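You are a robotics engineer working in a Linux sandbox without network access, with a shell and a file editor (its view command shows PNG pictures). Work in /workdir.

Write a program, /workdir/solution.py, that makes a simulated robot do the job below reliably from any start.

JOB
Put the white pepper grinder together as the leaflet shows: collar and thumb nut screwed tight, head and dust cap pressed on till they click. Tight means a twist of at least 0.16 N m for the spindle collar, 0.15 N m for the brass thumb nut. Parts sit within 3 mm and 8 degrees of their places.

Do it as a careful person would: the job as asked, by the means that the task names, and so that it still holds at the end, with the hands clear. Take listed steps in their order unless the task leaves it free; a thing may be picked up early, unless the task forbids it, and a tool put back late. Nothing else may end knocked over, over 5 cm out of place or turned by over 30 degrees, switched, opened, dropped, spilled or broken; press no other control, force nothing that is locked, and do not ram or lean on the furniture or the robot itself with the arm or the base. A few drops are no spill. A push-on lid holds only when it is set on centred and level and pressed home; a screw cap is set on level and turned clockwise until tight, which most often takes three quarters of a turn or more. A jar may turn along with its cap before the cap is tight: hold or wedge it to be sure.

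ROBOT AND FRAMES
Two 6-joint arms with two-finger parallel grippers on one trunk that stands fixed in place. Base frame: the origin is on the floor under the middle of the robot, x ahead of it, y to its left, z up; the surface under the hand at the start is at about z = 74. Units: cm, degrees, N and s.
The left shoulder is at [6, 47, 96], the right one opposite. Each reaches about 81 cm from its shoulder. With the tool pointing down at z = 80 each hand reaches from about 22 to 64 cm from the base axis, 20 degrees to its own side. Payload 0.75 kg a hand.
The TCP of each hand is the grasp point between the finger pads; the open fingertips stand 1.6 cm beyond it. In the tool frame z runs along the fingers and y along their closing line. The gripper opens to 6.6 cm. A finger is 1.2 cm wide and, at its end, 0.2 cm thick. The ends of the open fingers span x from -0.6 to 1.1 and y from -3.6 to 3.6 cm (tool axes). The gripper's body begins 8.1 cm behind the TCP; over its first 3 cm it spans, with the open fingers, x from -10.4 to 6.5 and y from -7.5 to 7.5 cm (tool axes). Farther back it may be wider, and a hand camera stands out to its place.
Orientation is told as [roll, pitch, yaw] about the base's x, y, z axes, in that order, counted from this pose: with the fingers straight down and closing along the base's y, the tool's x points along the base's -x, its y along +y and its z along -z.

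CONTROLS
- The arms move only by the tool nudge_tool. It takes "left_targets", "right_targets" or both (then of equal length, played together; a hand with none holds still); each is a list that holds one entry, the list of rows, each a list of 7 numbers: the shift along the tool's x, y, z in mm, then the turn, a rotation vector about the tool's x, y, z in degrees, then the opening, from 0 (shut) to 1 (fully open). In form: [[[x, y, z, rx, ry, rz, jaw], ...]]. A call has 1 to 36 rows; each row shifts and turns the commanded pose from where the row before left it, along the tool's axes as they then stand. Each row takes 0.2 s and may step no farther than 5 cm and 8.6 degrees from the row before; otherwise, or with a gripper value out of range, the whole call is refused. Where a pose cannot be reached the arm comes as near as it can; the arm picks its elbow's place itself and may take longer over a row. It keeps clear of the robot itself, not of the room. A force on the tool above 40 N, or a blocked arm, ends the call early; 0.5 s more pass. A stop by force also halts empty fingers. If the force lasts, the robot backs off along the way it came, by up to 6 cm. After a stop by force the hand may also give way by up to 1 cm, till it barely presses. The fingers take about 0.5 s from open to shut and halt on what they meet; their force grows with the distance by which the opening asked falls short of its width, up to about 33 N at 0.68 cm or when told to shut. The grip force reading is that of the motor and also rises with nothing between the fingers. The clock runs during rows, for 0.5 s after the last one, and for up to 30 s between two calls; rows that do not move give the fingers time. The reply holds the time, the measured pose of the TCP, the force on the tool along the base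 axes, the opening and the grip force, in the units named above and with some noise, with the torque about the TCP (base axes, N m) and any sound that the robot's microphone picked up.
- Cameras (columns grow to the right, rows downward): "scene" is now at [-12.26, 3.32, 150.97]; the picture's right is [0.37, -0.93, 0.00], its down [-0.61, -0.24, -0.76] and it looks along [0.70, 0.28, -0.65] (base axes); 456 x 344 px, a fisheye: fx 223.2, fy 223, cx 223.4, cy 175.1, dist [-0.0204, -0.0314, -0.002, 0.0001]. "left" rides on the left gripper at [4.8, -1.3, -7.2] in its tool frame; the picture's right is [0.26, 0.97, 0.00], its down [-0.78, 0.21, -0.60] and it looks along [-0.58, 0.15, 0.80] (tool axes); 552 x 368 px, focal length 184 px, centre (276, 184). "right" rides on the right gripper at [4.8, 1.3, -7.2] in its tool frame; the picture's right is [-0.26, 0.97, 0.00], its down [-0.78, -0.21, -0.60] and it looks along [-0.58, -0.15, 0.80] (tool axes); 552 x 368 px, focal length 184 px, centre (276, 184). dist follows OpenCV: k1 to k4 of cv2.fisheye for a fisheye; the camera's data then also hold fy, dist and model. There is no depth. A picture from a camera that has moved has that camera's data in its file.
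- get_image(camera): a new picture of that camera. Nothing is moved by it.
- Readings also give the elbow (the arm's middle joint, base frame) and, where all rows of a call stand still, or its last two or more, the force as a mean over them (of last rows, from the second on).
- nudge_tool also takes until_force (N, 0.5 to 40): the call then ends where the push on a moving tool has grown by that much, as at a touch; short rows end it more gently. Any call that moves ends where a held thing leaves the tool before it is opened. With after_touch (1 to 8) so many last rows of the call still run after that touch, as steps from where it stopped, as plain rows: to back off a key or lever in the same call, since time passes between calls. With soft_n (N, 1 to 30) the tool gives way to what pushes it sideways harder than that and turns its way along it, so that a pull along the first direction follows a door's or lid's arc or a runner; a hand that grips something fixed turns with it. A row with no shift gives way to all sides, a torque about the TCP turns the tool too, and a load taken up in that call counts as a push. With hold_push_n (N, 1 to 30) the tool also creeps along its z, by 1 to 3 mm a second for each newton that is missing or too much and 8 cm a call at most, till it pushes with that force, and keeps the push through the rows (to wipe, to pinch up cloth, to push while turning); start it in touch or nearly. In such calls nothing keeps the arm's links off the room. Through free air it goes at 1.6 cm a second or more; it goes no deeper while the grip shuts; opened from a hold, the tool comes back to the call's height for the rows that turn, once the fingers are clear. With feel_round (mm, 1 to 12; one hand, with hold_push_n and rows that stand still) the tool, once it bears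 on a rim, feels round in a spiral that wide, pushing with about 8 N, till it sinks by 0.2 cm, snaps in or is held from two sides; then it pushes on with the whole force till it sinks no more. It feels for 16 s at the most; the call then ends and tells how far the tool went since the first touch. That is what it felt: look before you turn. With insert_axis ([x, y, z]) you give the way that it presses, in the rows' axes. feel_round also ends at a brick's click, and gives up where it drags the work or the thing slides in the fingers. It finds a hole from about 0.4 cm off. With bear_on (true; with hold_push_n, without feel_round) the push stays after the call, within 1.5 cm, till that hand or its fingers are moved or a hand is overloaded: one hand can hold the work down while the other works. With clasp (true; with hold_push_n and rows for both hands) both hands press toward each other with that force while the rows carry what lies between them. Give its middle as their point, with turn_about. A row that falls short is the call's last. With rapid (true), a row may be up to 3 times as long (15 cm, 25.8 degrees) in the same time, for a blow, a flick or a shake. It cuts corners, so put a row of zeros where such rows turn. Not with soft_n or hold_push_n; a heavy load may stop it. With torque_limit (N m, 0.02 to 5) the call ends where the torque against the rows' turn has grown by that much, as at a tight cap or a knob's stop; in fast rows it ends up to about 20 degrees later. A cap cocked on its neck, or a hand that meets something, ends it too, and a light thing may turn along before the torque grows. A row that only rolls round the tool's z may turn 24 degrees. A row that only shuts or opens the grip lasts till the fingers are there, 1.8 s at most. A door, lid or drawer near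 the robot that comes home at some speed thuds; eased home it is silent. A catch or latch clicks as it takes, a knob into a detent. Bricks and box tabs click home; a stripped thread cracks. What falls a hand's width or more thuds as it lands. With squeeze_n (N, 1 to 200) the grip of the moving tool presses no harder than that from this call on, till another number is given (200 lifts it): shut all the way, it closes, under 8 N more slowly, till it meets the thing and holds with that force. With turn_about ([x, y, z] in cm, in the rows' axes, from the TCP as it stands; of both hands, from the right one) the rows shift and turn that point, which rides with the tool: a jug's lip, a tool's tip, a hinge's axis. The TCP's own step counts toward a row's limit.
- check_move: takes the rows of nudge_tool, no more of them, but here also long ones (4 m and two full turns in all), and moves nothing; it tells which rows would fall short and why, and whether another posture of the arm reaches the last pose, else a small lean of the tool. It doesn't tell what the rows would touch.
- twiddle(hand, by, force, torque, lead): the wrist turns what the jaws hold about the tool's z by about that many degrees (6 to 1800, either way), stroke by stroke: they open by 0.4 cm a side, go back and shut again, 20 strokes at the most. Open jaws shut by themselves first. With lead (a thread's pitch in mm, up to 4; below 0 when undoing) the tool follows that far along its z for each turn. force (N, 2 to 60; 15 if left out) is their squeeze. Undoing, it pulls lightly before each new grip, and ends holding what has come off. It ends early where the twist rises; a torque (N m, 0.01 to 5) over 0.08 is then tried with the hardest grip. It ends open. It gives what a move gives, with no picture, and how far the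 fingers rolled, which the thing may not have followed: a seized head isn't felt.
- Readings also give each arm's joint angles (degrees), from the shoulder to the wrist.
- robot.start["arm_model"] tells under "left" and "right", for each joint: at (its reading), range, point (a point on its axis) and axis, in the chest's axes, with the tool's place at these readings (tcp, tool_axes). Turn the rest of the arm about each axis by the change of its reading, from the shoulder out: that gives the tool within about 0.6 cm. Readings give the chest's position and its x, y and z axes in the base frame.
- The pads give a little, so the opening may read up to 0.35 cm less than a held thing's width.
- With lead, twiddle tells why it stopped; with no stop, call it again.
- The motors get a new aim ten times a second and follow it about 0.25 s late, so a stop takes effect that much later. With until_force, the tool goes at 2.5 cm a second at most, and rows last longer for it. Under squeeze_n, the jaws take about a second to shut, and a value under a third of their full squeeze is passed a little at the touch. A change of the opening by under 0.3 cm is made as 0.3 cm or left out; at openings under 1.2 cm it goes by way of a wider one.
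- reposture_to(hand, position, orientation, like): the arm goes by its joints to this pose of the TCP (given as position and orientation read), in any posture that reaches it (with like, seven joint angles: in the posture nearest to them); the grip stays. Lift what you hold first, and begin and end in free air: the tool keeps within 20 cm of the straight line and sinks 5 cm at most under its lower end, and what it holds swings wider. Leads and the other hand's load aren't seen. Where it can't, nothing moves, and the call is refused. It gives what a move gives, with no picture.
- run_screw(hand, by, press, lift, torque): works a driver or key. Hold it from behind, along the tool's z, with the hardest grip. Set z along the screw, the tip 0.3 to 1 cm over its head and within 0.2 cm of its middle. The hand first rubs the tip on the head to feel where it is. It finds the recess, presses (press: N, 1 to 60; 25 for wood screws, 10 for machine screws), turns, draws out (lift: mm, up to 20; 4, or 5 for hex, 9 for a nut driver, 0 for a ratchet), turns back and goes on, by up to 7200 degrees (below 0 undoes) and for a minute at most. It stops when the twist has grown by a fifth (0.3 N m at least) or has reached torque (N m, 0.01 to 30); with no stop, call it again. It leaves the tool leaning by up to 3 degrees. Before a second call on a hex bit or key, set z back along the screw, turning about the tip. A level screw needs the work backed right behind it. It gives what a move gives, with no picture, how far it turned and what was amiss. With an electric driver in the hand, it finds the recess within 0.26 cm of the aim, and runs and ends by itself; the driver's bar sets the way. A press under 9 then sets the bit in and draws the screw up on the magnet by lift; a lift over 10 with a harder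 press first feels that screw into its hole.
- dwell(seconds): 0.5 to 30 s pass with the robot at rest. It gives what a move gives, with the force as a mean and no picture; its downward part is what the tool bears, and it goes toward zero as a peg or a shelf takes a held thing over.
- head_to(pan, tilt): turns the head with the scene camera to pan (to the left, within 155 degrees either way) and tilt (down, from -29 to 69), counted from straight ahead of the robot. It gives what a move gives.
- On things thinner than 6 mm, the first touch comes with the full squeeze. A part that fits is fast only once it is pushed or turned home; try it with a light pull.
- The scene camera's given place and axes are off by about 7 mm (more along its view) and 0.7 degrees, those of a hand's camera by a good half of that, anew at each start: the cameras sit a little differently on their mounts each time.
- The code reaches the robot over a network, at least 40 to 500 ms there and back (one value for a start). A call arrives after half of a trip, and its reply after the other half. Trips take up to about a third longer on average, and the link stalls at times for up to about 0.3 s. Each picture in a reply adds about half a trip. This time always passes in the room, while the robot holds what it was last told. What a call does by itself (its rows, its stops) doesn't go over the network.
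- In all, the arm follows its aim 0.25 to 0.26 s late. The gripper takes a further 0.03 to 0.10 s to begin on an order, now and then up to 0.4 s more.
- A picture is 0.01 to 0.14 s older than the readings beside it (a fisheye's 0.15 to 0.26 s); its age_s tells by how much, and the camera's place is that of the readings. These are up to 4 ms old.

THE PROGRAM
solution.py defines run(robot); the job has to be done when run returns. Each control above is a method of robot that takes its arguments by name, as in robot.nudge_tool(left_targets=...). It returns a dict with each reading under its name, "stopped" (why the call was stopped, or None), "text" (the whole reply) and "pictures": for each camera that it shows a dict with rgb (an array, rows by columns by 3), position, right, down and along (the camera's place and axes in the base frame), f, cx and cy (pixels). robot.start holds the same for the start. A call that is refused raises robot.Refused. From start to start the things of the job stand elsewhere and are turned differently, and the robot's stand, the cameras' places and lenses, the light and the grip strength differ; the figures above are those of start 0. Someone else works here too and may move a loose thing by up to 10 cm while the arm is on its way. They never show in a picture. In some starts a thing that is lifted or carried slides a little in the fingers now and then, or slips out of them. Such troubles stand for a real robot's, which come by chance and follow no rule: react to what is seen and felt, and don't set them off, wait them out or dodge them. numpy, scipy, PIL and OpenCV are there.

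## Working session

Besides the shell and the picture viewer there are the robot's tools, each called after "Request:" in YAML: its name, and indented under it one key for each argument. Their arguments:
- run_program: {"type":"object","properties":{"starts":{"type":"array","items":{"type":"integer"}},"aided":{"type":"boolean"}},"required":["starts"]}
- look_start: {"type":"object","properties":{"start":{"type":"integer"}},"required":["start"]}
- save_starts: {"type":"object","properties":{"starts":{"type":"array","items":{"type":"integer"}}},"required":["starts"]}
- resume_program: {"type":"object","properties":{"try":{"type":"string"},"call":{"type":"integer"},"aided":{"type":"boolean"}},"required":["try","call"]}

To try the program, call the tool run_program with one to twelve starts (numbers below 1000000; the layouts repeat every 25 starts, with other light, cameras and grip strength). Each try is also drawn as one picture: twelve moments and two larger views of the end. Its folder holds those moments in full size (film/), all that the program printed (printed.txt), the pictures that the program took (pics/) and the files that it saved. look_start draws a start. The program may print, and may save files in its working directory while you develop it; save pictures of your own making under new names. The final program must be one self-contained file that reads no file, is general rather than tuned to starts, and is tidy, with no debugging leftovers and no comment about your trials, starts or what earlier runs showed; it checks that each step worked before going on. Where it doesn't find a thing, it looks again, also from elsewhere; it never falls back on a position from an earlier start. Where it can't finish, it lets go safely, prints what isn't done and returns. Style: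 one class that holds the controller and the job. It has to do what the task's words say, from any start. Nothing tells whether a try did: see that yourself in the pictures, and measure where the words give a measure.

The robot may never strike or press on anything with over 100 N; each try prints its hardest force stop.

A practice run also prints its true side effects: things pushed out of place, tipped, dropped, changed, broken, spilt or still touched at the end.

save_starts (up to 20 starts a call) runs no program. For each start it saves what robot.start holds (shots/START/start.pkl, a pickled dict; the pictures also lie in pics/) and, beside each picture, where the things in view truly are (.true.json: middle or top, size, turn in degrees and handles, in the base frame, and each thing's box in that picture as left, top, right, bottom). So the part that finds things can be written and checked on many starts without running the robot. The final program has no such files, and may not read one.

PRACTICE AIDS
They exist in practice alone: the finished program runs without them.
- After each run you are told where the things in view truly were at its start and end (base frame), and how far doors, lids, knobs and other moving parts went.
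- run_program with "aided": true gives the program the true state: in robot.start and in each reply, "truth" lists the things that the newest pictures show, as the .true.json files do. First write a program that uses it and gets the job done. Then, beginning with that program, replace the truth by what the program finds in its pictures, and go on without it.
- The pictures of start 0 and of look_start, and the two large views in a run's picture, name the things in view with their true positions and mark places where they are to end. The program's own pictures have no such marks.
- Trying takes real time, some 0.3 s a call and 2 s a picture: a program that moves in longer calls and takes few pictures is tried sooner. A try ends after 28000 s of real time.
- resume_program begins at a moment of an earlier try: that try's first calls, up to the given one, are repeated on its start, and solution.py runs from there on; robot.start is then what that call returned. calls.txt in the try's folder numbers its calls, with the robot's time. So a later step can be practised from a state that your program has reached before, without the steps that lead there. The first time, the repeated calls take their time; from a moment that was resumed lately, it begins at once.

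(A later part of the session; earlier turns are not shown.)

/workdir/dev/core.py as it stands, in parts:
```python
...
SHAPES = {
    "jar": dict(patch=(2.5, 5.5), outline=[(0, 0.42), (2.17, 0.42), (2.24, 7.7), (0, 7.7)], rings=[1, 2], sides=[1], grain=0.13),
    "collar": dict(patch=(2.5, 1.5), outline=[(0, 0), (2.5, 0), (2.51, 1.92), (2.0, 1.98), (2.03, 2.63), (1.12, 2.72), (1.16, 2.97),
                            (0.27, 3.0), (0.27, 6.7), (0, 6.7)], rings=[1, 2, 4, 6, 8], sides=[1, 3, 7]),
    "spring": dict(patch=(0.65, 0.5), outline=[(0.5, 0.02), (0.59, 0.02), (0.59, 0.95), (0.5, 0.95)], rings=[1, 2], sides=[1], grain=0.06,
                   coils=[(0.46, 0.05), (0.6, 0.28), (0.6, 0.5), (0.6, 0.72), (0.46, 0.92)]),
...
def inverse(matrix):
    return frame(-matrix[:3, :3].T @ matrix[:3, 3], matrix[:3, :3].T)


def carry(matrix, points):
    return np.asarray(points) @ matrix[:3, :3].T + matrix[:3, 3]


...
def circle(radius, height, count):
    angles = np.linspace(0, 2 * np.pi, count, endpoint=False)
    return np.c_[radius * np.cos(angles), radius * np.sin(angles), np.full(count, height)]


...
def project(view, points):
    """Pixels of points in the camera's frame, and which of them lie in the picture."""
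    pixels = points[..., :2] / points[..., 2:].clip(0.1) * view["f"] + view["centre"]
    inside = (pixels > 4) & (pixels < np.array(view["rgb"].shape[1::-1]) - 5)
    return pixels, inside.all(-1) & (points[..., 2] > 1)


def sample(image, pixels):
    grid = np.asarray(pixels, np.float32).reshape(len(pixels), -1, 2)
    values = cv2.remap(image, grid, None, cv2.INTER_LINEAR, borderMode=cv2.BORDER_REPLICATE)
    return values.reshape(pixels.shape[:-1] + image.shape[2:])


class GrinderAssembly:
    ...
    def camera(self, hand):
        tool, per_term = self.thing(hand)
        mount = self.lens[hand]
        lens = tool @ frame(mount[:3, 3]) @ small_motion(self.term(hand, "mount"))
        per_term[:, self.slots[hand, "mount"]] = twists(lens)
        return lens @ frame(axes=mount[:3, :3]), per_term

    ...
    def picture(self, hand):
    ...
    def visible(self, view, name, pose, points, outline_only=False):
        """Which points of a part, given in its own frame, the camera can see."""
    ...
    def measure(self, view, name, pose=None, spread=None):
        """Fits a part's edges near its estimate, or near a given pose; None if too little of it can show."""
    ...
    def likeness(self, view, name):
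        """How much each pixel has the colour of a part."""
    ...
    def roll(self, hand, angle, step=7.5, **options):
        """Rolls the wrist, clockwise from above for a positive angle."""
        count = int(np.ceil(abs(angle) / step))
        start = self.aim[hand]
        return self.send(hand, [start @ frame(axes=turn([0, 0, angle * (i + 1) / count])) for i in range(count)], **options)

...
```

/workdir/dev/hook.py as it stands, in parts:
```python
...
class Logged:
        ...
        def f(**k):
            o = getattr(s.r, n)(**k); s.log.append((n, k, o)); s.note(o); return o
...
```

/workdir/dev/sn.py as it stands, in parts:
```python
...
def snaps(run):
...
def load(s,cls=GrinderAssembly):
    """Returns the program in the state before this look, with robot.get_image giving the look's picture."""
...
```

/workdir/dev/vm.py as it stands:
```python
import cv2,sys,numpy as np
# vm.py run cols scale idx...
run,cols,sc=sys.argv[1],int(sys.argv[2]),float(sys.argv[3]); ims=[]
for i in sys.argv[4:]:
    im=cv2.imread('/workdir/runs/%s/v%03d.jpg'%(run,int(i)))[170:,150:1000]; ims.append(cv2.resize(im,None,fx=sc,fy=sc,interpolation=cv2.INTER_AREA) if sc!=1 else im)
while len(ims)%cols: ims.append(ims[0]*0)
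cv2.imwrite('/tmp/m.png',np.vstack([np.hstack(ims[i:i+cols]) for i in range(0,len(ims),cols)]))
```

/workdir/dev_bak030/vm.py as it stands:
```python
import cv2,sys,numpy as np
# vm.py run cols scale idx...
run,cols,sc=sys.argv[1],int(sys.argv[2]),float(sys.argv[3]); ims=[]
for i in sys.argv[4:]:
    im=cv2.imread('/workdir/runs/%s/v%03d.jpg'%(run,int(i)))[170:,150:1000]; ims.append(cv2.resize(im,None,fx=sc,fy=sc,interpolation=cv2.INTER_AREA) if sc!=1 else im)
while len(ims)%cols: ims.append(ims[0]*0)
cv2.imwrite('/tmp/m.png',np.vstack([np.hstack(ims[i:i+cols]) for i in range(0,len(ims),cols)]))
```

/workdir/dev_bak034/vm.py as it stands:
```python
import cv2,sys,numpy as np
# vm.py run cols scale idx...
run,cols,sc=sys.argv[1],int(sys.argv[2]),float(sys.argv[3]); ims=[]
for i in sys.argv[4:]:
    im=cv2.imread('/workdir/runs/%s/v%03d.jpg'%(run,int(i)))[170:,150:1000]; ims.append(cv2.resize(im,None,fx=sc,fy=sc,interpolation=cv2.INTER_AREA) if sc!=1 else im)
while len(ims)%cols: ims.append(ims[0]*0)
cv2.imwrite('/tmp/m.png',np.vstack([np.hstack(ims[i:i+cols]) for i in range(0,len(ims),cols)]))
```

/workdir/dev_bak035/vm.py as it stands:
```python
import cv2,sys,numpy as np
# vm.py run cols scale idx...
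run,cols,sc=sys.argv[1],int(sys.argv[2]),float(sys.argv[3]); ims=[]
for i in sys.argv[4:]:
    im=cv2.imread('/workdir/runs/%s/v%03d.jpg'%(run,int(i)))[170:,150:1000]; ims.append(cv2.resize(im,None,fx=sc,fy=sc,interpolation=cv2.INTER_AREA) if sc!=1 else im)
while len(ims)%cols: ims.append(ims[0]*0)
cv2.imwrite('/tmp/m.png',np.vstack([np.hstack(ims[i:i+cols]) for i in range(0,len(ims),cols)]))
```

```bash
cd /workdir && awk '/DROP cone/,0' runs/035_start204/trace.txt | cut -c1-210 | grep -v "spot cone 0.0" | sed -n '1,3p;14,50p'; echo; awk '/DROP collar/,0' runs/035_start209/trace.txt | cut -c1-230 | head -24
```

```text
c278 DROP cone D [33.04 -0.08 90.92]
c279 TROUBLE in fit ('cone',)
c287 === FIT cone
c302 sits cone None (12.45, 12.45) [5.   5.   0.01] tilt 0 (array([ 6.7, -4.3, -0.4]), 90, 'jar', array([32.6,  0.8, 74. ]), 0)
c302 TROUBLE in fit ('cone',)
c310 === FIT cone
c312 spot cone 0.15 [39.56 -3.52 75.1 ] (array([39.3, -3.5, 73.6]), 90)
c312 look left v82 collar 0.57/0/0.62 jar 0.30/0/0.00
c314 look left v83 ring 0.63/0/0.71
c317 look right v84 head 0.54/1/0.70 nut 0.71/0/0.70 cap 0.81/0/0.80
c320 spot cone 0.17 [39.68 -4.4  75.1 ] (array([39.3, -3.5, 73.6]), 90)
c320 look left v85 ring 0.70/0/0.75 cone 0.69/0/0.00
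c320 grip ('right', 'cone') [102.15  30.  ]
c324 look left v86 collar 0.55/2/0.37 !spring 0.65/1/-0.28 jar 0.41/1/0.00
c324 grip ('right', 'cone') [102.15  30.  ]
c328 DETOUR right inspect
c334 inspect right cone False views 3 tilt 90 yaw 102 [39.46 -3.42 75.1 ] clar [0.2  0.23 0.2 ] merits [1.5 4.3 4.1 1.3 4.2 3.2 1.  4.8 4.9 1.7 3.1 2.9 1.1 2.5] TRUE (array([39.3, -3.5, 73.6]), 90, 10.0, 76.4)
c337 spot cone 0.40 [30.1   8.45 75.1 ] (array([39.3, -3.5, 73.6]), 90)
c337 look right v88 collar 0.48/2/0.61 head 0.46/1/0.69 jar 0.19/1/0.00 cone 0.94/1/0.00
c337 grip ('left', 'cone') [  3.65 -38.  ]
c344 inspect left cone False views 3 tilt 90 yaw 4 [31.09  8.51 75.1 ] clar [ 0. -0.  0.] merits [0. 0. 0. 0. 0. 0. 0. 0. 0. 0. 0. 0. 0. 0.] TRUE (array([39.3, -3.5, 73.6]), 90, 10.0, 76.4)
c347 spot cone 0.16 [ 19.08 -13.75  75.1 ] (array([39.3, -3.5, 73.6]), 90)
c347 look left v90 collar 0.48/0/0.49 !spring 0.49/0/0.00 jar 0.40/1/0.00 cone 0.53/1/0.00
c347 grip ('right', 'cone') [359.39 -38.  ]
c348 DETOUR right inspect
c350 EVENT nudge_tool ['right_targets'] ["right hand out of reach, approached as far as the arm can: row 6 (row 6: the arm would meet the robot's body; short by 1.1 cm and 0.0 degrees)"] [-6.9, 4.5, -0.3] [-1.5
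c352 EVENT nudge_tool ['right_targets'] ["right hand out of reach, approached as far as the arm can: row 1 (row 1: the arm would meet the robot's body; short by 0.8 cm and 0.0 degrees)"] [-5.2, 4.3, 0.4] [0.1, 
c354 EVENT nudge_tool ['right_targets'] ["right hand out of reach, approached as far as the arm can: row 1 (row 1: the arm would meet the robot's body; short by 0.6 cm and 0.0 degrees)"] [-5.7, 3.6, -0.2] [-0.5
c355 TROUBLE in fit ('cone',)
c359 === FIT cone
c359 grip ('right', 'cone') [359.39 -38.  ]
c362 look left v91 collar 0.51/0/0.33 !spring 0.67/1/-0.24 jar 0.37/1/0.00
c362 grip ('right', 'cone') [359.39 -38.  ]
c364 DETOUR right inspect
c367 EVENT nudge_tool ['right_targets'] ["right hand out of reach, approached as far as the arm can: row 6 (row 6: the arm would meet the robot's body; short by 1.0 cm and 0.0 degrees)"] [2.8, -2.6, -4.9] [0.5,
c369 EVENT nudge_tool ['right_targets'] ["right hand out of reach, approached as far as the arm can: row 1 (row 1: the arm would meet the robot's body; short by 1.0 cm and 0.0 degrees)"] [1.6, -2.8, -4.9] [1.3,
c370 EVENT nudge_tool ['right_targets'] ["right hand out of reach, approached as far as the arm can: row 1 (row 1: the arm would meet the robot's body; short by 0.6 cm and 0.0 degrees)"] [2.6, -3.3, -4.6] [0.8,
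c370 TROUBLE in fit ('cone',)
c374 === FIT cone
c374 grip ('right', 'cone') [359.39 -38.  ]

c82 DROP collar A [48.68 28.36 76.74]
c83 TROUBLE in fit ('collar',)
c89 === FIT collar
c91 spot collar 0.33 [46.56 28.01 77.49] (array([48.9, 28.9, 74.3]), 22)
c91 look left v22 ring 0.70/0/0.77 spring 0.53/0/0.23 collar 0.45/2/0.00
c91 grip ('left', 'collar') [ 11.08 -38.  ]
c94 look right v23 head 0.50/0/0.54 jar 0.36/1/0.00
c94 grip ('left', 'collar') [ 11.08 -38.  ]
c102 inspect left collar False views 3 tilt 115 yaw 11 [47.45 28.19 77.06] clar [0.18 0.07 0.1 ] merits [2.8 2.  2.3 2.6 1.4 1.9 2.8 2.2 1.2 1.5 2.4 2.6 3.2 4.4 3.7 3.  2.2 1.2 1.8 1.4 1.5 2.5 2.7 4.1 5.1] TRUE (array([48.9, 28.9,
c105 spot collar 0.00 False (array([48.9, 28.9, 74.3]), 22)
c105 look left v25 ring 0.68/0/0.76 !spring 0.60/0/0.12
c107 spot collar 0.00 False (array([48.9, 28.9, 74.3]), 22)
c107 look left v26 ring 0.76/0/0.72 cone 0.79/0/0.60 spring 0.53/0/0.25
c110 spot collar 0.10 [ 73.98 -13.83  76.51] (array([48.9, 28.9, 74.3]), 22)
c110 look right v27 nut 0.74/0/0.62 head 0.69/0/0.76 cap 0.76/0/0.80
c113 spot collar 0.00 False (array([48.9, 28.9, 74.3]), 22)
c113 look left v28 ring 0.85/0/0.83
c116 spot collar 0.02 [ 51.16 -14.84  76.91] (array([48.9, 28.9, 74.3]), 22)
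c116 look right v29 head 0.65/1/0.66 nut 0.73/0/0.71 cap 0.84/0/0.83
c119 spot collar 0.00 False (array([48.9, 28.9, 74.3]), 22)
c119 look left v30 ring 0.77/0/0.72 cone 0.75/0/0.66 spring 0.45/1/0.38
c122 spot collar 0.04 [ 60.69 -25.98  77.09] (array([48.9, 28.9, 74.3]), 22)
c122 look right v31 nut 0.70/1/0.64 head 0.70/1/0.78
c125 spot collar 0.00 False (array([48.9, 28.9, 74.3]), 22)
```

```bash
cd /workdir && python dev/vm.py 035_start201 2 0.7 156 157 163 165; cp /tmp/m.png /tmp/m1.png; python dev/vm.py 035_start204 2 0.7 82 85 87 88; cp /tmp/m.png /tmp/m2.png
```

```text
(no output)
```

View /tmp/m1.png

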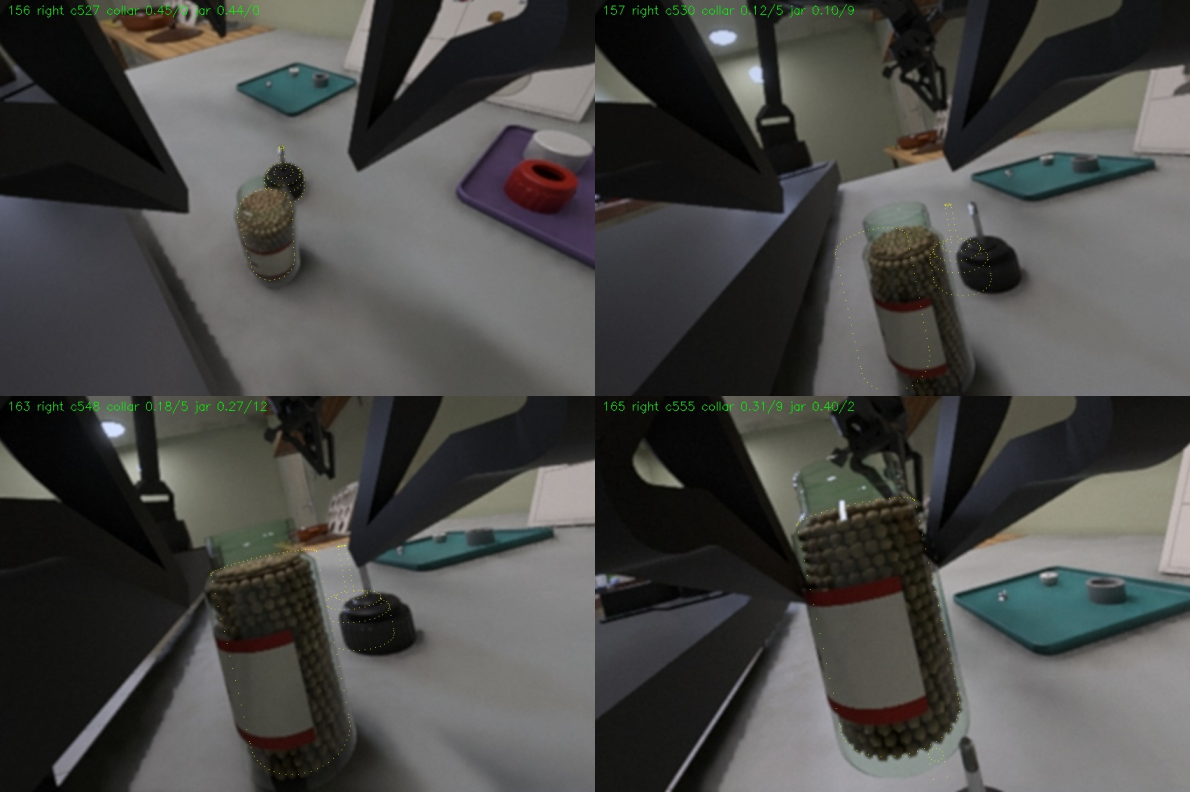

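View /tmp/m2.png

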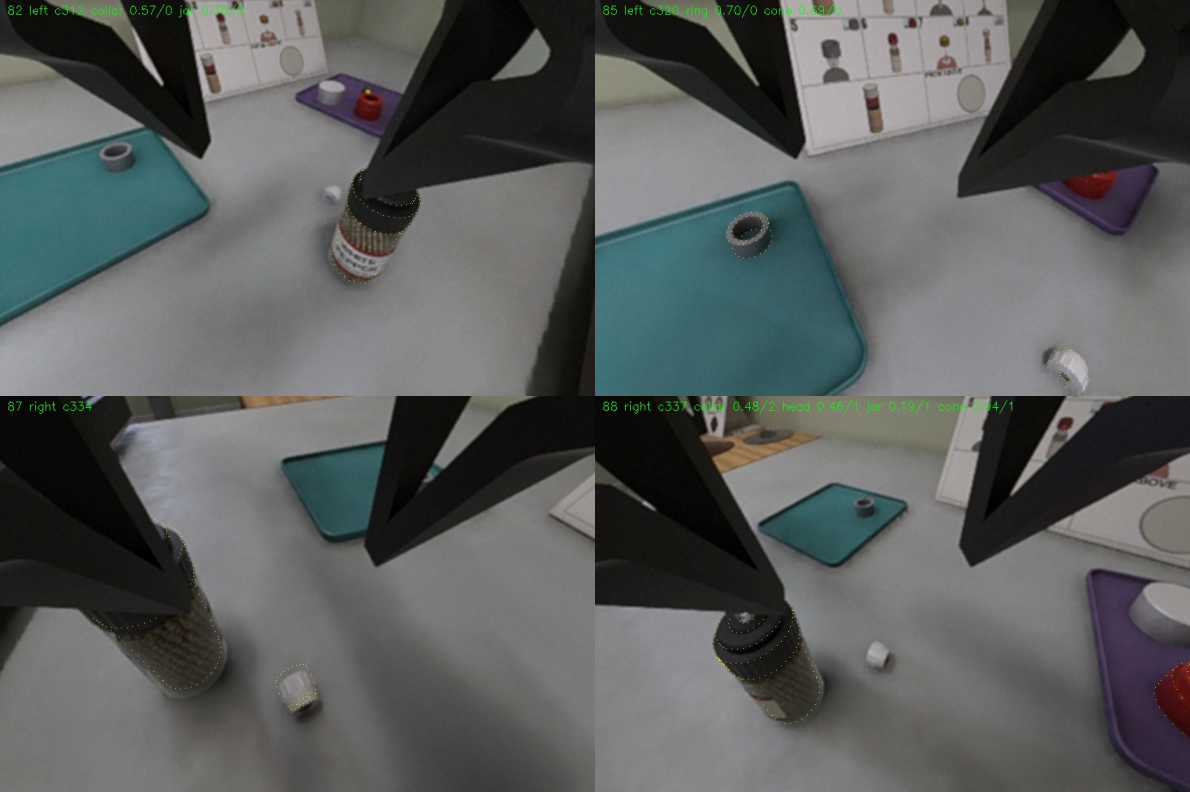

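```bash
cd /workdir
grep -h " take .* True" runs/03[045]_start*/trace.txt | awk '{print $4,$6}' | sort | awk '{a[$1]=a[$1]" "$2} END{for(k in a){n=split(a[k],v," "); print k,n,v[1],v[2],v[3],"...",v[n-3],v[n-2],v[n-1],v[n]}}'
grep -h "inspect" runs/035_start*/trace.txt | grep -v DETOUR | sed 's/merits.*TRUE//; s/array//; s/views//' | awk '{k=$4 $5; c[k]++; if(c[k]<=9) print}' | cut -c1-135
cd dev; cat > /tmp/j.py <<'E'
from sn import *
from multiprocessing import Pool
def share(g,view,pose):
    cam=g.camera(view['hand'])[0]; o=np.array(SHAPES['jar']['outline'],float); sh=np.array([[.1],[.5],[.9]])
    faces=np.vstack([a+sh*(b-a) for a,b in zip(o,np.roll(o,-1,0)) if a[0]+b[0]>.6])
    P=np.vstack([circle(r,h,int(6+6*r)) for r,h in faces]); P=carry(pose,P[g.visible(view,'jar',pose,P)])
    if len(P)<3: return -1,len(P)
    return sample(g.likeness(view,'jar'),project(view,carry(inverse(cam),P))[0]).mean(),len(P)
def job(run):
    out=[]
    for s in snaps(run):
        if not s['found'].get('jar') or s['seek'] or s['call']>(110 if '201' in run else 260): continue
        g=load(s); v=g.picture(s['hand']); f=g.measure(v,'jar')
        if f: out.append((run,s['call'],s['hand'],s['by'],round(f['quality'],2),*share(g,v,f['pose'])))
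    return out
with Pool(2) as p: R=sum(p.map(job,['035_start201']+['034_start%d'%i for i in range(175,187)]),[])
R.sort(key=lambda r:r[5]); print(len(R))
for r in R[:28]: print(r[:5],'%.2f'%r[5],r[6])
print(np.percentile([r[5] for r in R],[5,10,25,50,90]))
E
PYTHONPATH=$PYTHONPATH:/workdir/dev python /tmp/j.py
```

```text
jar 45 4.77 4.78 4.79 ... 4.92 4.92 4.92 4.92
cap 31 5.04 5.04 5.04 ... 5.08 5.08 5.08 5.08
nut 44 2.16 2.17 2.18 ... 2.34 2.34 2.48 2.48
ring 31 3.34 3.34 3.35 ... 3.38 3.38 3.39 3.39
cone 37 1.9 1.91 1.91 ... 2.04 2.04 2.05 2.06
spring 37 1.08 1.09 1.09 ... 1.17 1.17 1.18 1.18
head 34 4.82 4.82 4.82 ... 4.88 4.88 4.88 4.9
collar 38 4.84 4.84 4.85 ... 4.9 4.9 4.9 4.9
c214 inspect left spring True  3 tilt 0 yaw -64 [52.41 24.45 74.9 ] clar [0.16 0.28 0.15]  (([52.3, 24.5, 74.4]), 0, 72.0, 75.4)
c355 inspect right head True  3 tilt 0 yaw 6 [ 54.16 -23.8   75.7 ] clar [0.46 0.45 0.37]  (([ 54.3, -23.6,  74.4]), 0, 105.0, 78.0)
c477 inspect right nut True  3 tilt 0 yaw 171 [ 50.49 -20.13  75.  ] clar [0.42 0.59 0.42]  (([ 50.6, -19.9,  74.4]), 0, 128.0, 75.9)
c551 inspect right nut True  3 tilt 0 yaw -172 [ 39.89 -10.45  75.  ] clar [0.4  0.62 0.45]  (([ 40. , -10.3,  74.4]), 0, 30.0, 75.9)
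c590 inspect right nut True  3 tilt 180 yaw 36 [ 54.57 -11.97  75.29] clar [0.47 0.55 0.34]  (([ 54.7, -11.8,  74.4]), 180, 33.0, 75.9)
c622 inspect right nut True  3 tilt 91 yaw -137 [ 31.72 -23.6   75.21] clar [0.22 0.23 0.32]  (([ 31.8, -23.6,  73.5]), 90, 131.0, 76.7
c651 inspect right nut True  3 tilt 0 yaw 16 [ 31.82 -24.17  74.6 ] clar [0.5  0.67 0.44]  (([ 32. , -24.1,  74. ]), 0, -161.0, 75.5)
c274 inspect left cone True  3 tilt 0 yaw 160 [41.72 10.19 75.  ] clar [0.64 0.5  0.57]  (([42. , 10.4, 74. ]), 0, 26.0, 75.6)
c429 inspect right nut True  3 tilt 0 yaw 35 [ 48.83 -16.3   75.  ] clar [0.45 0.53 0.43]  (([ 49.4, -15.9,  74.4]), 0, 72.0, 75.9)
c467 inspect right nut False  3 tilt 0 yaw 0 [ 41.1  -11.28  74.6 ] clar [0.01 0.   0.02]  (([36.5, -6.8, 74. ]), 0, 111.0, 75.5)
c476 inspect right nut True  3 tilt 0 yaw 119 [36.11 -7.16 74.6 ] clar [0.46 0.41 0.51]  (([36.5, -6.8, 74. ]), 0, 111.0, 75.5)
c84 inspect left collar True  3 tilt 0 yaw 104 [43.52 22.64 75.  ] clar [0.41 0.25 0.37]  (([43.8, 22.5, 74. ]), 0, 18.0, 80.7)
c107 inspect left collar True  3 tilt 0 yaw 117 [40.77 11.35 75.  ] clar [0.35 0.29 0.36]  (([40.6, 11.4, 74. ]), 0, 65.0, 80.7)
c334 inspect right cone False  3 tilt 90 yaw 102 [39.46 -3.42 75.1 ] clar [0.2  0.23 0.2 ]  (([39.3, -3.5, 73.6]), 90, 10.0, 76.4)
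c344 inspect left cone False  3 tilt 90 yaw 4 [31.09  8.51 75.1 ] clar [ 0. -0.  0.]  (([39.3, -3.5, 73.6]), 90, 10.0, 76.4)
c215 inspect left spring True  3 tilt 0 yaw -61 [47.91 21.62 74.9 ] clar [0.2  0.23 0.19]  (([48. , 21. , 74.4]), 0, 80.0, 75.4)
c306 inspect left cone False  3 tilt 0 yaw 0 [48.43 17.69 75.4 ] clar [0.01 0.21 0.03]  (([53.9, 20.1, 74.4]), 0, 74.0, 76.0)
c315 inspect left cone True  3 tilt 0 yaw 160 [53.67 20.89 75.4 ] clar [0.7  0.64 0.68]  (([53.9, 20.1, 74.4]), 0, 74.0, 76.0)
c468 inspect right nut True  3 tilt 0 yaw -16 [ 56.78 -28.45  75.  ] clar [0.42 0.55 0.36]  (([ 56.6, -29.1,  74.4]), 0, 107.0, 75.9)
c282 inspect left cone True  3 tilt 0 yaw 176 [45.35 15.25 75.  ] clar [0.77 0.68 0.73]  (([45.7, 15.2, 74. ]), 0, 58.0, 75.6)
c460 inspect right nut True  3 tilt 0 yaw 99 [ 47.87 -15.39  75.01] clar [0.45 0.58 0.46]  (([ 48.3, -15.4,  74.4]), 0, 124.0, 75.9)
c233 inspect left spring True  3 tilt 0 yaw 15 [42.04 10.19 74.5 ] clar [0.2  0.19 0.16]  (([42.4, 10.3, 74. ]), 0, 51.0, 75.0)
c364 inspect right head True  3 tilt 0 yaw 27 [ 49.26 -16.67  75.69] clar [0.4  0.37 0.31]  (([ 49.7, -16.4,  74.4]), 0, 93.0, 78.0)
c619 inspect right cap True  3 tilt 0 yaw 170 [ 57.06 -16.13  75.9 ] clar [0.83 0.59 0.58]  (([ 57.6, -15.9,  74.4]), 0, 93.0, 77.5)
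c102 inspect left collar False  3 tilt 115 yaw 11 [47.45 28.19 77.06] clar [0.18 0.07 0.1 ]  (([48.9, 28.9, 74.3]), 22, 58.0, 82.6)
c173 inspect left collar False  3 tilt 115 yaw 28 [47.39 28.33 77.06] clar [0.18 0.07 0.11]  (([48.9, 28.9, 74.3]), 22, 58.0, 82.6)
c244 inspect left collar False  3 tilt 115 yaw 27 [47.43 28.34 77.06] clar [0.17 0.07 0.11]  (([48.9, 28.9, 74.3]), 22, 58.0, 82.6)
c315 inspect left collar False  3 tilt 115 yaw 33 [47.5  28.35 77.06] clar [0.19 0.06 0.09]  (([48.9, 28.9, 74.3]), 22, 58.0, 82.6)
c386 inspect left collar False  3 tilt 115 yaw -76 [47.56 28.48 77.06] clar [0.17 0.07 0.11]  (([48.9, 28.9, 74.3]), 22, 58.0, 82.6)
c457 inspect left collar False  3 tilt 115 yaw -76 [47.57 28.52 77.06] clar [0.18 0.06 0.12]  (([48.9, 28.9, 74.3]), 22, 58.0, 82.6)
c528 inspect left collar False  3 tilt 115 yaw -76 [47.6  28.49 77.06] clar [0.19 0.06 0.11]  (([48.9, 28.9, 74.3]), 22, 58.0, 82.6)
c599 inspect left collar False  3 tilt 115 yaw -74 [47.61 28.5  77.06] clar [0.2  0.06 0.09]  (([48.9, 28.9, 74.3]), 22, 58.0, 82.6)
c670 inspect left collar False  3 tilt 115 yaw -76 [47.61 28.5  77.06] clar [0.18 0.06 0.12]  (([48.9, 28.9, 74.3]), 22, 58.0, 82.6)
c237 inspect left cone True  3 tilt 0 yaw 174 [46.02 16.75 75.  ] clar [0.68 0.68 0.74]  (([46.1, 16.2, 74. ]), 0, 56.0, 75.6)
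c357 inspect right head True  3 tilt 0 yaw 27 [49.93 -9.43 75.7 ] clar [0.43 0.41 0.34]  (([ 49.7, -10. ,  74.4]), 0, 79.0, 78.0)
c594 inspect right cap True  3 tilt 0 yaw -130 [ 53.62 -11.49  75.9 ] clar [0.85 0.65 0.61]  (([ 53.4, -12.2,  74.4]), 0, 78.0, 77.5)
c113 inspect left collar True  3 tilt 0 yaw -171 [44.26 16.63 75.  ] clar [0.38 0.25 0.35]  (([44.5, 16.4, 74. ]), 0, 81.0, 80.7)
502
('034_start179', 135, 'left', 'screw', np.float64(0.43)) 0.00 20
('034_start179', 144, 'left', 'screw', np.float64(0.4)) 0.02 20
('035_start201', 68, 'right', 'sees_stack', np.float64(0.21)) 0.03 65
('034_start180', 157, 'left', 'screw', np.float64(0.36)) 0.03 20
('034_start182', 144, 'left', 'screw', np.float64(0.6)) 0.03 15
('034_start182', 153, 'left', 'screw', np.float64(0.62)) 0.03 15
('034_start182', 132, 'left', 'screw', np.float64(0.54)) 0.04 15
('034_start179', 123, 'left', 'screw', np.float64(0.46)) 0.05 18
('034_start179', 114, 'left', 'screw', np.float64(0.47)) 0.06 18
('035_start201', 105, 'right', 'sits', np.float64(0.2)) 0.07 64
('034_start176', 138, 'left', 'screw', np.float64(0.5)) 0.07 21
('035_start201', 102, 'right', 'sits', np.float64(0.22)) 0.08 64
('035_start201', 99, 'right', 'sits', np.float64(0.2)) 0.08 64
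('034_start185', 91, 'left', 'screw', np.float64(0.3)) 0.08 19
('035_start201', 81, 'right', 'sees_stack', np.float64(0.16)) 0.08 64
('034_start185', 148, 'left', 'screw', np.float64(0.24)) 0.09 21
('034_start182', 114, 'left', 'screw', np.float64(0.49)) 0.09 19
('035_start201', 96, 'right', 'sits', np.float64(0.19)) 0.09 64
('035_start201', 87, 'right', 'see_held', np.float64(0.15)) 0.10 64
('035_start201', 85, 'right', 'sees_stack', np.float64(0.16)) 0.10 64
('035_start201', 90, 'right', 'see_held', np.float64(0.18)) 0.10 64
('034_start180', 148, 'left', 'screw', np.float64(0.3)) 0.10 22
('034_start182', 123, 'left', 'screw', np.float64(0.49)) 0.10 19
('034_start185', 134, 'left', 'screw', np.float64(0.28)) 0.11 21
('034_start183', 135, 'left', 'screw', np.float64(0.45)) 0.12 19
('034_start175', 106, 'left', 'screw', np.float64(0.38)) 0.12 21
('034_start186', 133, 'left', 'screw', np.float64(0.43)) 0.14 19
('034_start183', 144, 'left', 'screw', np.float64(0.24)) 0.14 20
[0.13 0.2  0.54 0.69 0.8 ]
```

```bash
cd /workdir && ls dev && wc -l dev/p*.py && cat dev/p0.py && cat dev/build.py
```

```text
ba.py
base.py
build.py
core.py
e1.py
e2.py
e3.py
e4.py
e5.py
fing.pkl
fing.py
fing2.py
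full.py
gal.py
hook.py
jl.py
ld.py
mont.py
off.py
old
p0.py
p1.py
p2.py
p3.py
p4.py
res.py
slides.py
sn.py
snap.py
sub.py
t1.py
t10.py
t2.py
t3.py
t4.py
t5.py
t6.py
t7.py
t8.py
t9.py
tail.py
tr.py
util.py
vm.py
x1.py
x10.py
x11.py
x12.py
x13.py
x14.py
x16.py
x2.py
x3.py
x31.py
x35.py
x4.py
x5.py
x6.py
x7.py
x8.py
x9.py
xl.py
   73 dev/p0.py
  379 dev/p1.py
  424 dev/p2.py
  446 dev/p3.py
  344 dev/p4.py
 1666 total
# Each part is a body of revolution: its outline (radius, height), the corners of the
# outline that show as rings, and the corners at which a side that shows begins.
SHAPES = {
    "jar": dict(patch=(2.5, 5.5), outline=[(0, 0.42), (2.17, 0.42), (2.24, 7.7), (0, 7.7)], rings=[1, 2], sides=[1], grain=0.13),
    "collar": dict(patch=(2.5, 1.5), outline=[(0, 0), (2.5, 0), (2.51, 1.92), (2.0, 1.98), (2.03, 2.63), (1.12, 2.72), (1.16, 2.97),
                            (0.27, 3.0), (0.27, 6.7), (0, 6.7)], rings=[1, 2, 4, 6, 8], sides=[1, 3, 7]),
    "spring": dict(patch=(0.65, 0.5), outline=[(0.5, 0.02), (0.59, 0.02), (0.59, 0.95), (0.5, 0.95)], rings=[1, 2], sides=[1], grain=0.06,
                   coils=[(0.46, 0.05), (0.6, 0.28), (0.6, 0.5), (0.6, 0.72), (0.46, 0.92)]),
    "cone": dict(patch=(1.1, 1.0), outline=[(0.43, 0), (0.85, 0), (1.1, 0.75), (1.08, 1.6), (0.31, 1.6), (0.31, 0.5), (0.43, 0.5)], rings=[0, 1, 3, 4], sides=[1, 2]),
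    "ring": dict(patch=(1.75, 1.1), outline=[(1.32, 0), (1.75, 0), (1.75, 2.2), (1.32, 2.2)], rings=[0, 1, 2, 3], sides=[1]),
    "head": dict(patch=(2.5, 1.9), outline=[(2.18, 0), (2.48, 0), (2.52, 2.52), (2.27, 2.6), (2.2, 3.55), (1.33, 3.58), (1.33, 3.2), (2.0, 3.2)],
                 rings=[0, 1, 2, 4, 5], sides=[1, 3]),
    "nut": dict(patch=(1.2, 0.8), outline=[(0.34, 0.03), (1.22, 0.03), (1.23, 1.13), (0.9, 1.52), (0, 1.52), (0, 1.1), (0.34, 1.1)], rings=[0, 1, 2, 3], sides=[1]),
    "cap": dict(patch=(2.6, 1.8), outline=[(2.41, 0), (2.6, 0), (2.6, 3.02), (0, 3.02), (0, 2.85), (2.41, 2.85)], rings=[0, 1, 2, 5], sides=[1]),
}

# The finger on the tool's +y side, with y counted from its inner face.
FINGER_HULL = [(0.92, 0.0, 1.62), (-0.15, -0.03, 1.58), (0.92, 0.2, 1.65), (-0.15, 0.25, 1.6),
               (2.1, 0.53, -3.9), (2.15, 2.9, -3.9), (-2.2, 0.5, -4.0), (-2.2, 3.0, -4.0),
               (2.1, 0.8, -8.0), (2.1, 3.2, -8.0), (-3.0, 0.8, -8.0), (-3.0, 3.2, -8.0)]
FINGER_EDGES = [((0.9, 0.02, 1.55), (-0.067, 0.002, 1.482), 5),
                ((-0.067, 0.002, 1.482), (-2.066, 0.546, -4.0), 20),
                ((0.863, 0.154, 1.6), (1.611, 1.683, -2.0), 14)]

# Boxes that enclose the hand, in tool axes; the fingers' y counts from their inner face.
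FINGER_BOXES = [((-0.6, 0, 0), (1.1, 0.9, 1.6)), ((-1.4, 0, -2), (1.8, 1.9, 0)), ((-3, 0, -8.1), (3.8, 3.2, -2))]
BODY_BOXES = [((-3.5, -7.5, -13), (3.8, 7.5, -8.1)), ((-10.4, -2.5, -14), (0, 2.5, -8.1)), ((0, -3.2, -11), (6.5, 3.2, -6.2)),
              ((-3.5, -3.5, -24), (3.5, 3.5, -13))]

# Width at the grip, least height of the fingertips over the part's lowest point, how far
# behind the tips the part's axis crosses the pads, and the height of its waist.
GRIPS = {"jar": (5.0, 4.6, 1.2, 5.0), "collar": (5.0, 0.4, 0.6, 1.0), "spring": (1.3, 0.2, 0.4, 0.5),
         "cone": (2.2, 0.4, 0.6, 1.0), "ring": (3.5, 0.4, 0.6, 1.1), "head": (5.0, 0.5, 0.7, 1.3),
         "nut": (2.4, 0.25, 0.4, 0.6), "cap": (5.2, 0.6, 0.7, 1.5)}
LEANS = (20, 25, 30, 12, 38, 0, 46, -15, -30)
JAR_LEANS = (45, 52, 40, 60, 68, 76)
# Leans for a part that has to be turned over, and the tilts at which a part can lie.
TUMBLE_LEANS = (46, -38, 30, -20, 15, 0)
TILTS = {"jar": (), "collar": (90, 115), "spring": (90,), "cone": (90, 180), "ring": (90,),
         "head": (90, 180), "nut": (90, 180), "cap": (90, 180)}

# Heights of a part's foot over the jar's: where it comes to rest by itself, and where it is home.
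HEIGHTS = {"collar": (9.1, 8.28), "spring": (11.35, 11.35), "cone": (12.45, 12.45), "ring": (11.15, 11.15),
           "head": (10.8, 10.28), "nut": (14.58, 13.98), "cap": (13.1, 12.88)}
# Heights of the edges that a part's foot has to pass on its way down.
ENTRIES = {"collar": [9.75], "spring": [15.0], "cone": [15.0], "ring": [15.0],
           "head": [15.0, 10.95], "nut": [15.0], "cap": [15.55, 13.9]}
# Opening of the fingers that press a snap fit home from above.
SNAP_FITS = {"head": 3.3, "cap": 2.6}
# Degrees of one stroke of the wrist, and of all strokes at the most.
THREADS = {"collar": (140, 1300), "nut": (290, 3400)}
SPINDLE_TOP = 15.0
CRUISE = 94.0
PAD_MIDDLE = 0.35
FINGERTIP = 1.6
WORK_SPOT = np.array([33.0, 0.0, TABLE])
FREE_SPOTS = [(33, 19), (32, 24), (30, 15), (30, 29), (27, 21), (36, 15)]
ROBOT_FRONT = np.mgrid[17.5:18, -60:60:1.5, 76:85:2].reshape(3, -1).T
PLAN = np.moveaxis(np.mgrid[19:76:0.3, -60:60:0.3], 0, -1)

SEARCH_ORDER = ("head", "nut", "collar", "jar", "ring", "cone", "cap", "spring")
SEARCH_PLACES = [(55, 24), (54, 4), (60, 34), (40, 18), (30, 6), (66, 12), (27, 24), (42, 38), (62, 50), (26, 44)]
LEAST_SCORE = {"jar": 0.16, "spring": 0.22}
LEAST_AGREEMENT = 0.18
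LEAST_CLARITY = {"spring": 0.1}
LEAST_QUALITY = {"jar": 0.13, "collar": 0.25, "spring": 0.26}
# How far a part on the stack may seem off in height, and tilted.
SLACK = {"spring": (0.7, 18), "cone": (0.35, 8), "ring": (0.35, 6), "head": (0.3, 3.5)}
SLIDE = np.array([0.15, 0.02, 0.15, 0.7, 3.0, 0])
# Swing of the hand for each look at a part on the stack, and how much more may be amiss by then.
SECOND_LOOKS = [(None, [0, 0, 0.1, 0, 0, 0]), (25, [0, 0, 0.4, 2, 2, 0]), (-25, [0.1, 0.1, 0.8, 3, 3, 0]), (0, [0.3, 0.3, 1.5, 8, 8, 0])]
FIRM_TWIST = 0.27
LEAST_TWIST = 0.17
import sys,os
D='/workdir/dev/'
rd=lambda n: open(D+n+'.py').read()
core=rd('p1').replace('#@SHAPES\n',rd('p0')+'\n')+''.join(rd(p) for p in ('p2','p3','p4') if os.path.exists(D+p+'.py'))
open(D+'core.py','w').write(core)
if len(sys.argv)>1:
    open('/workdir/solution.py','w').write(core+(rd('tail') if sys.argv[1]=='final' else rd('hook')+''.join(rd(a) for a in sys.argv[1:])))
```

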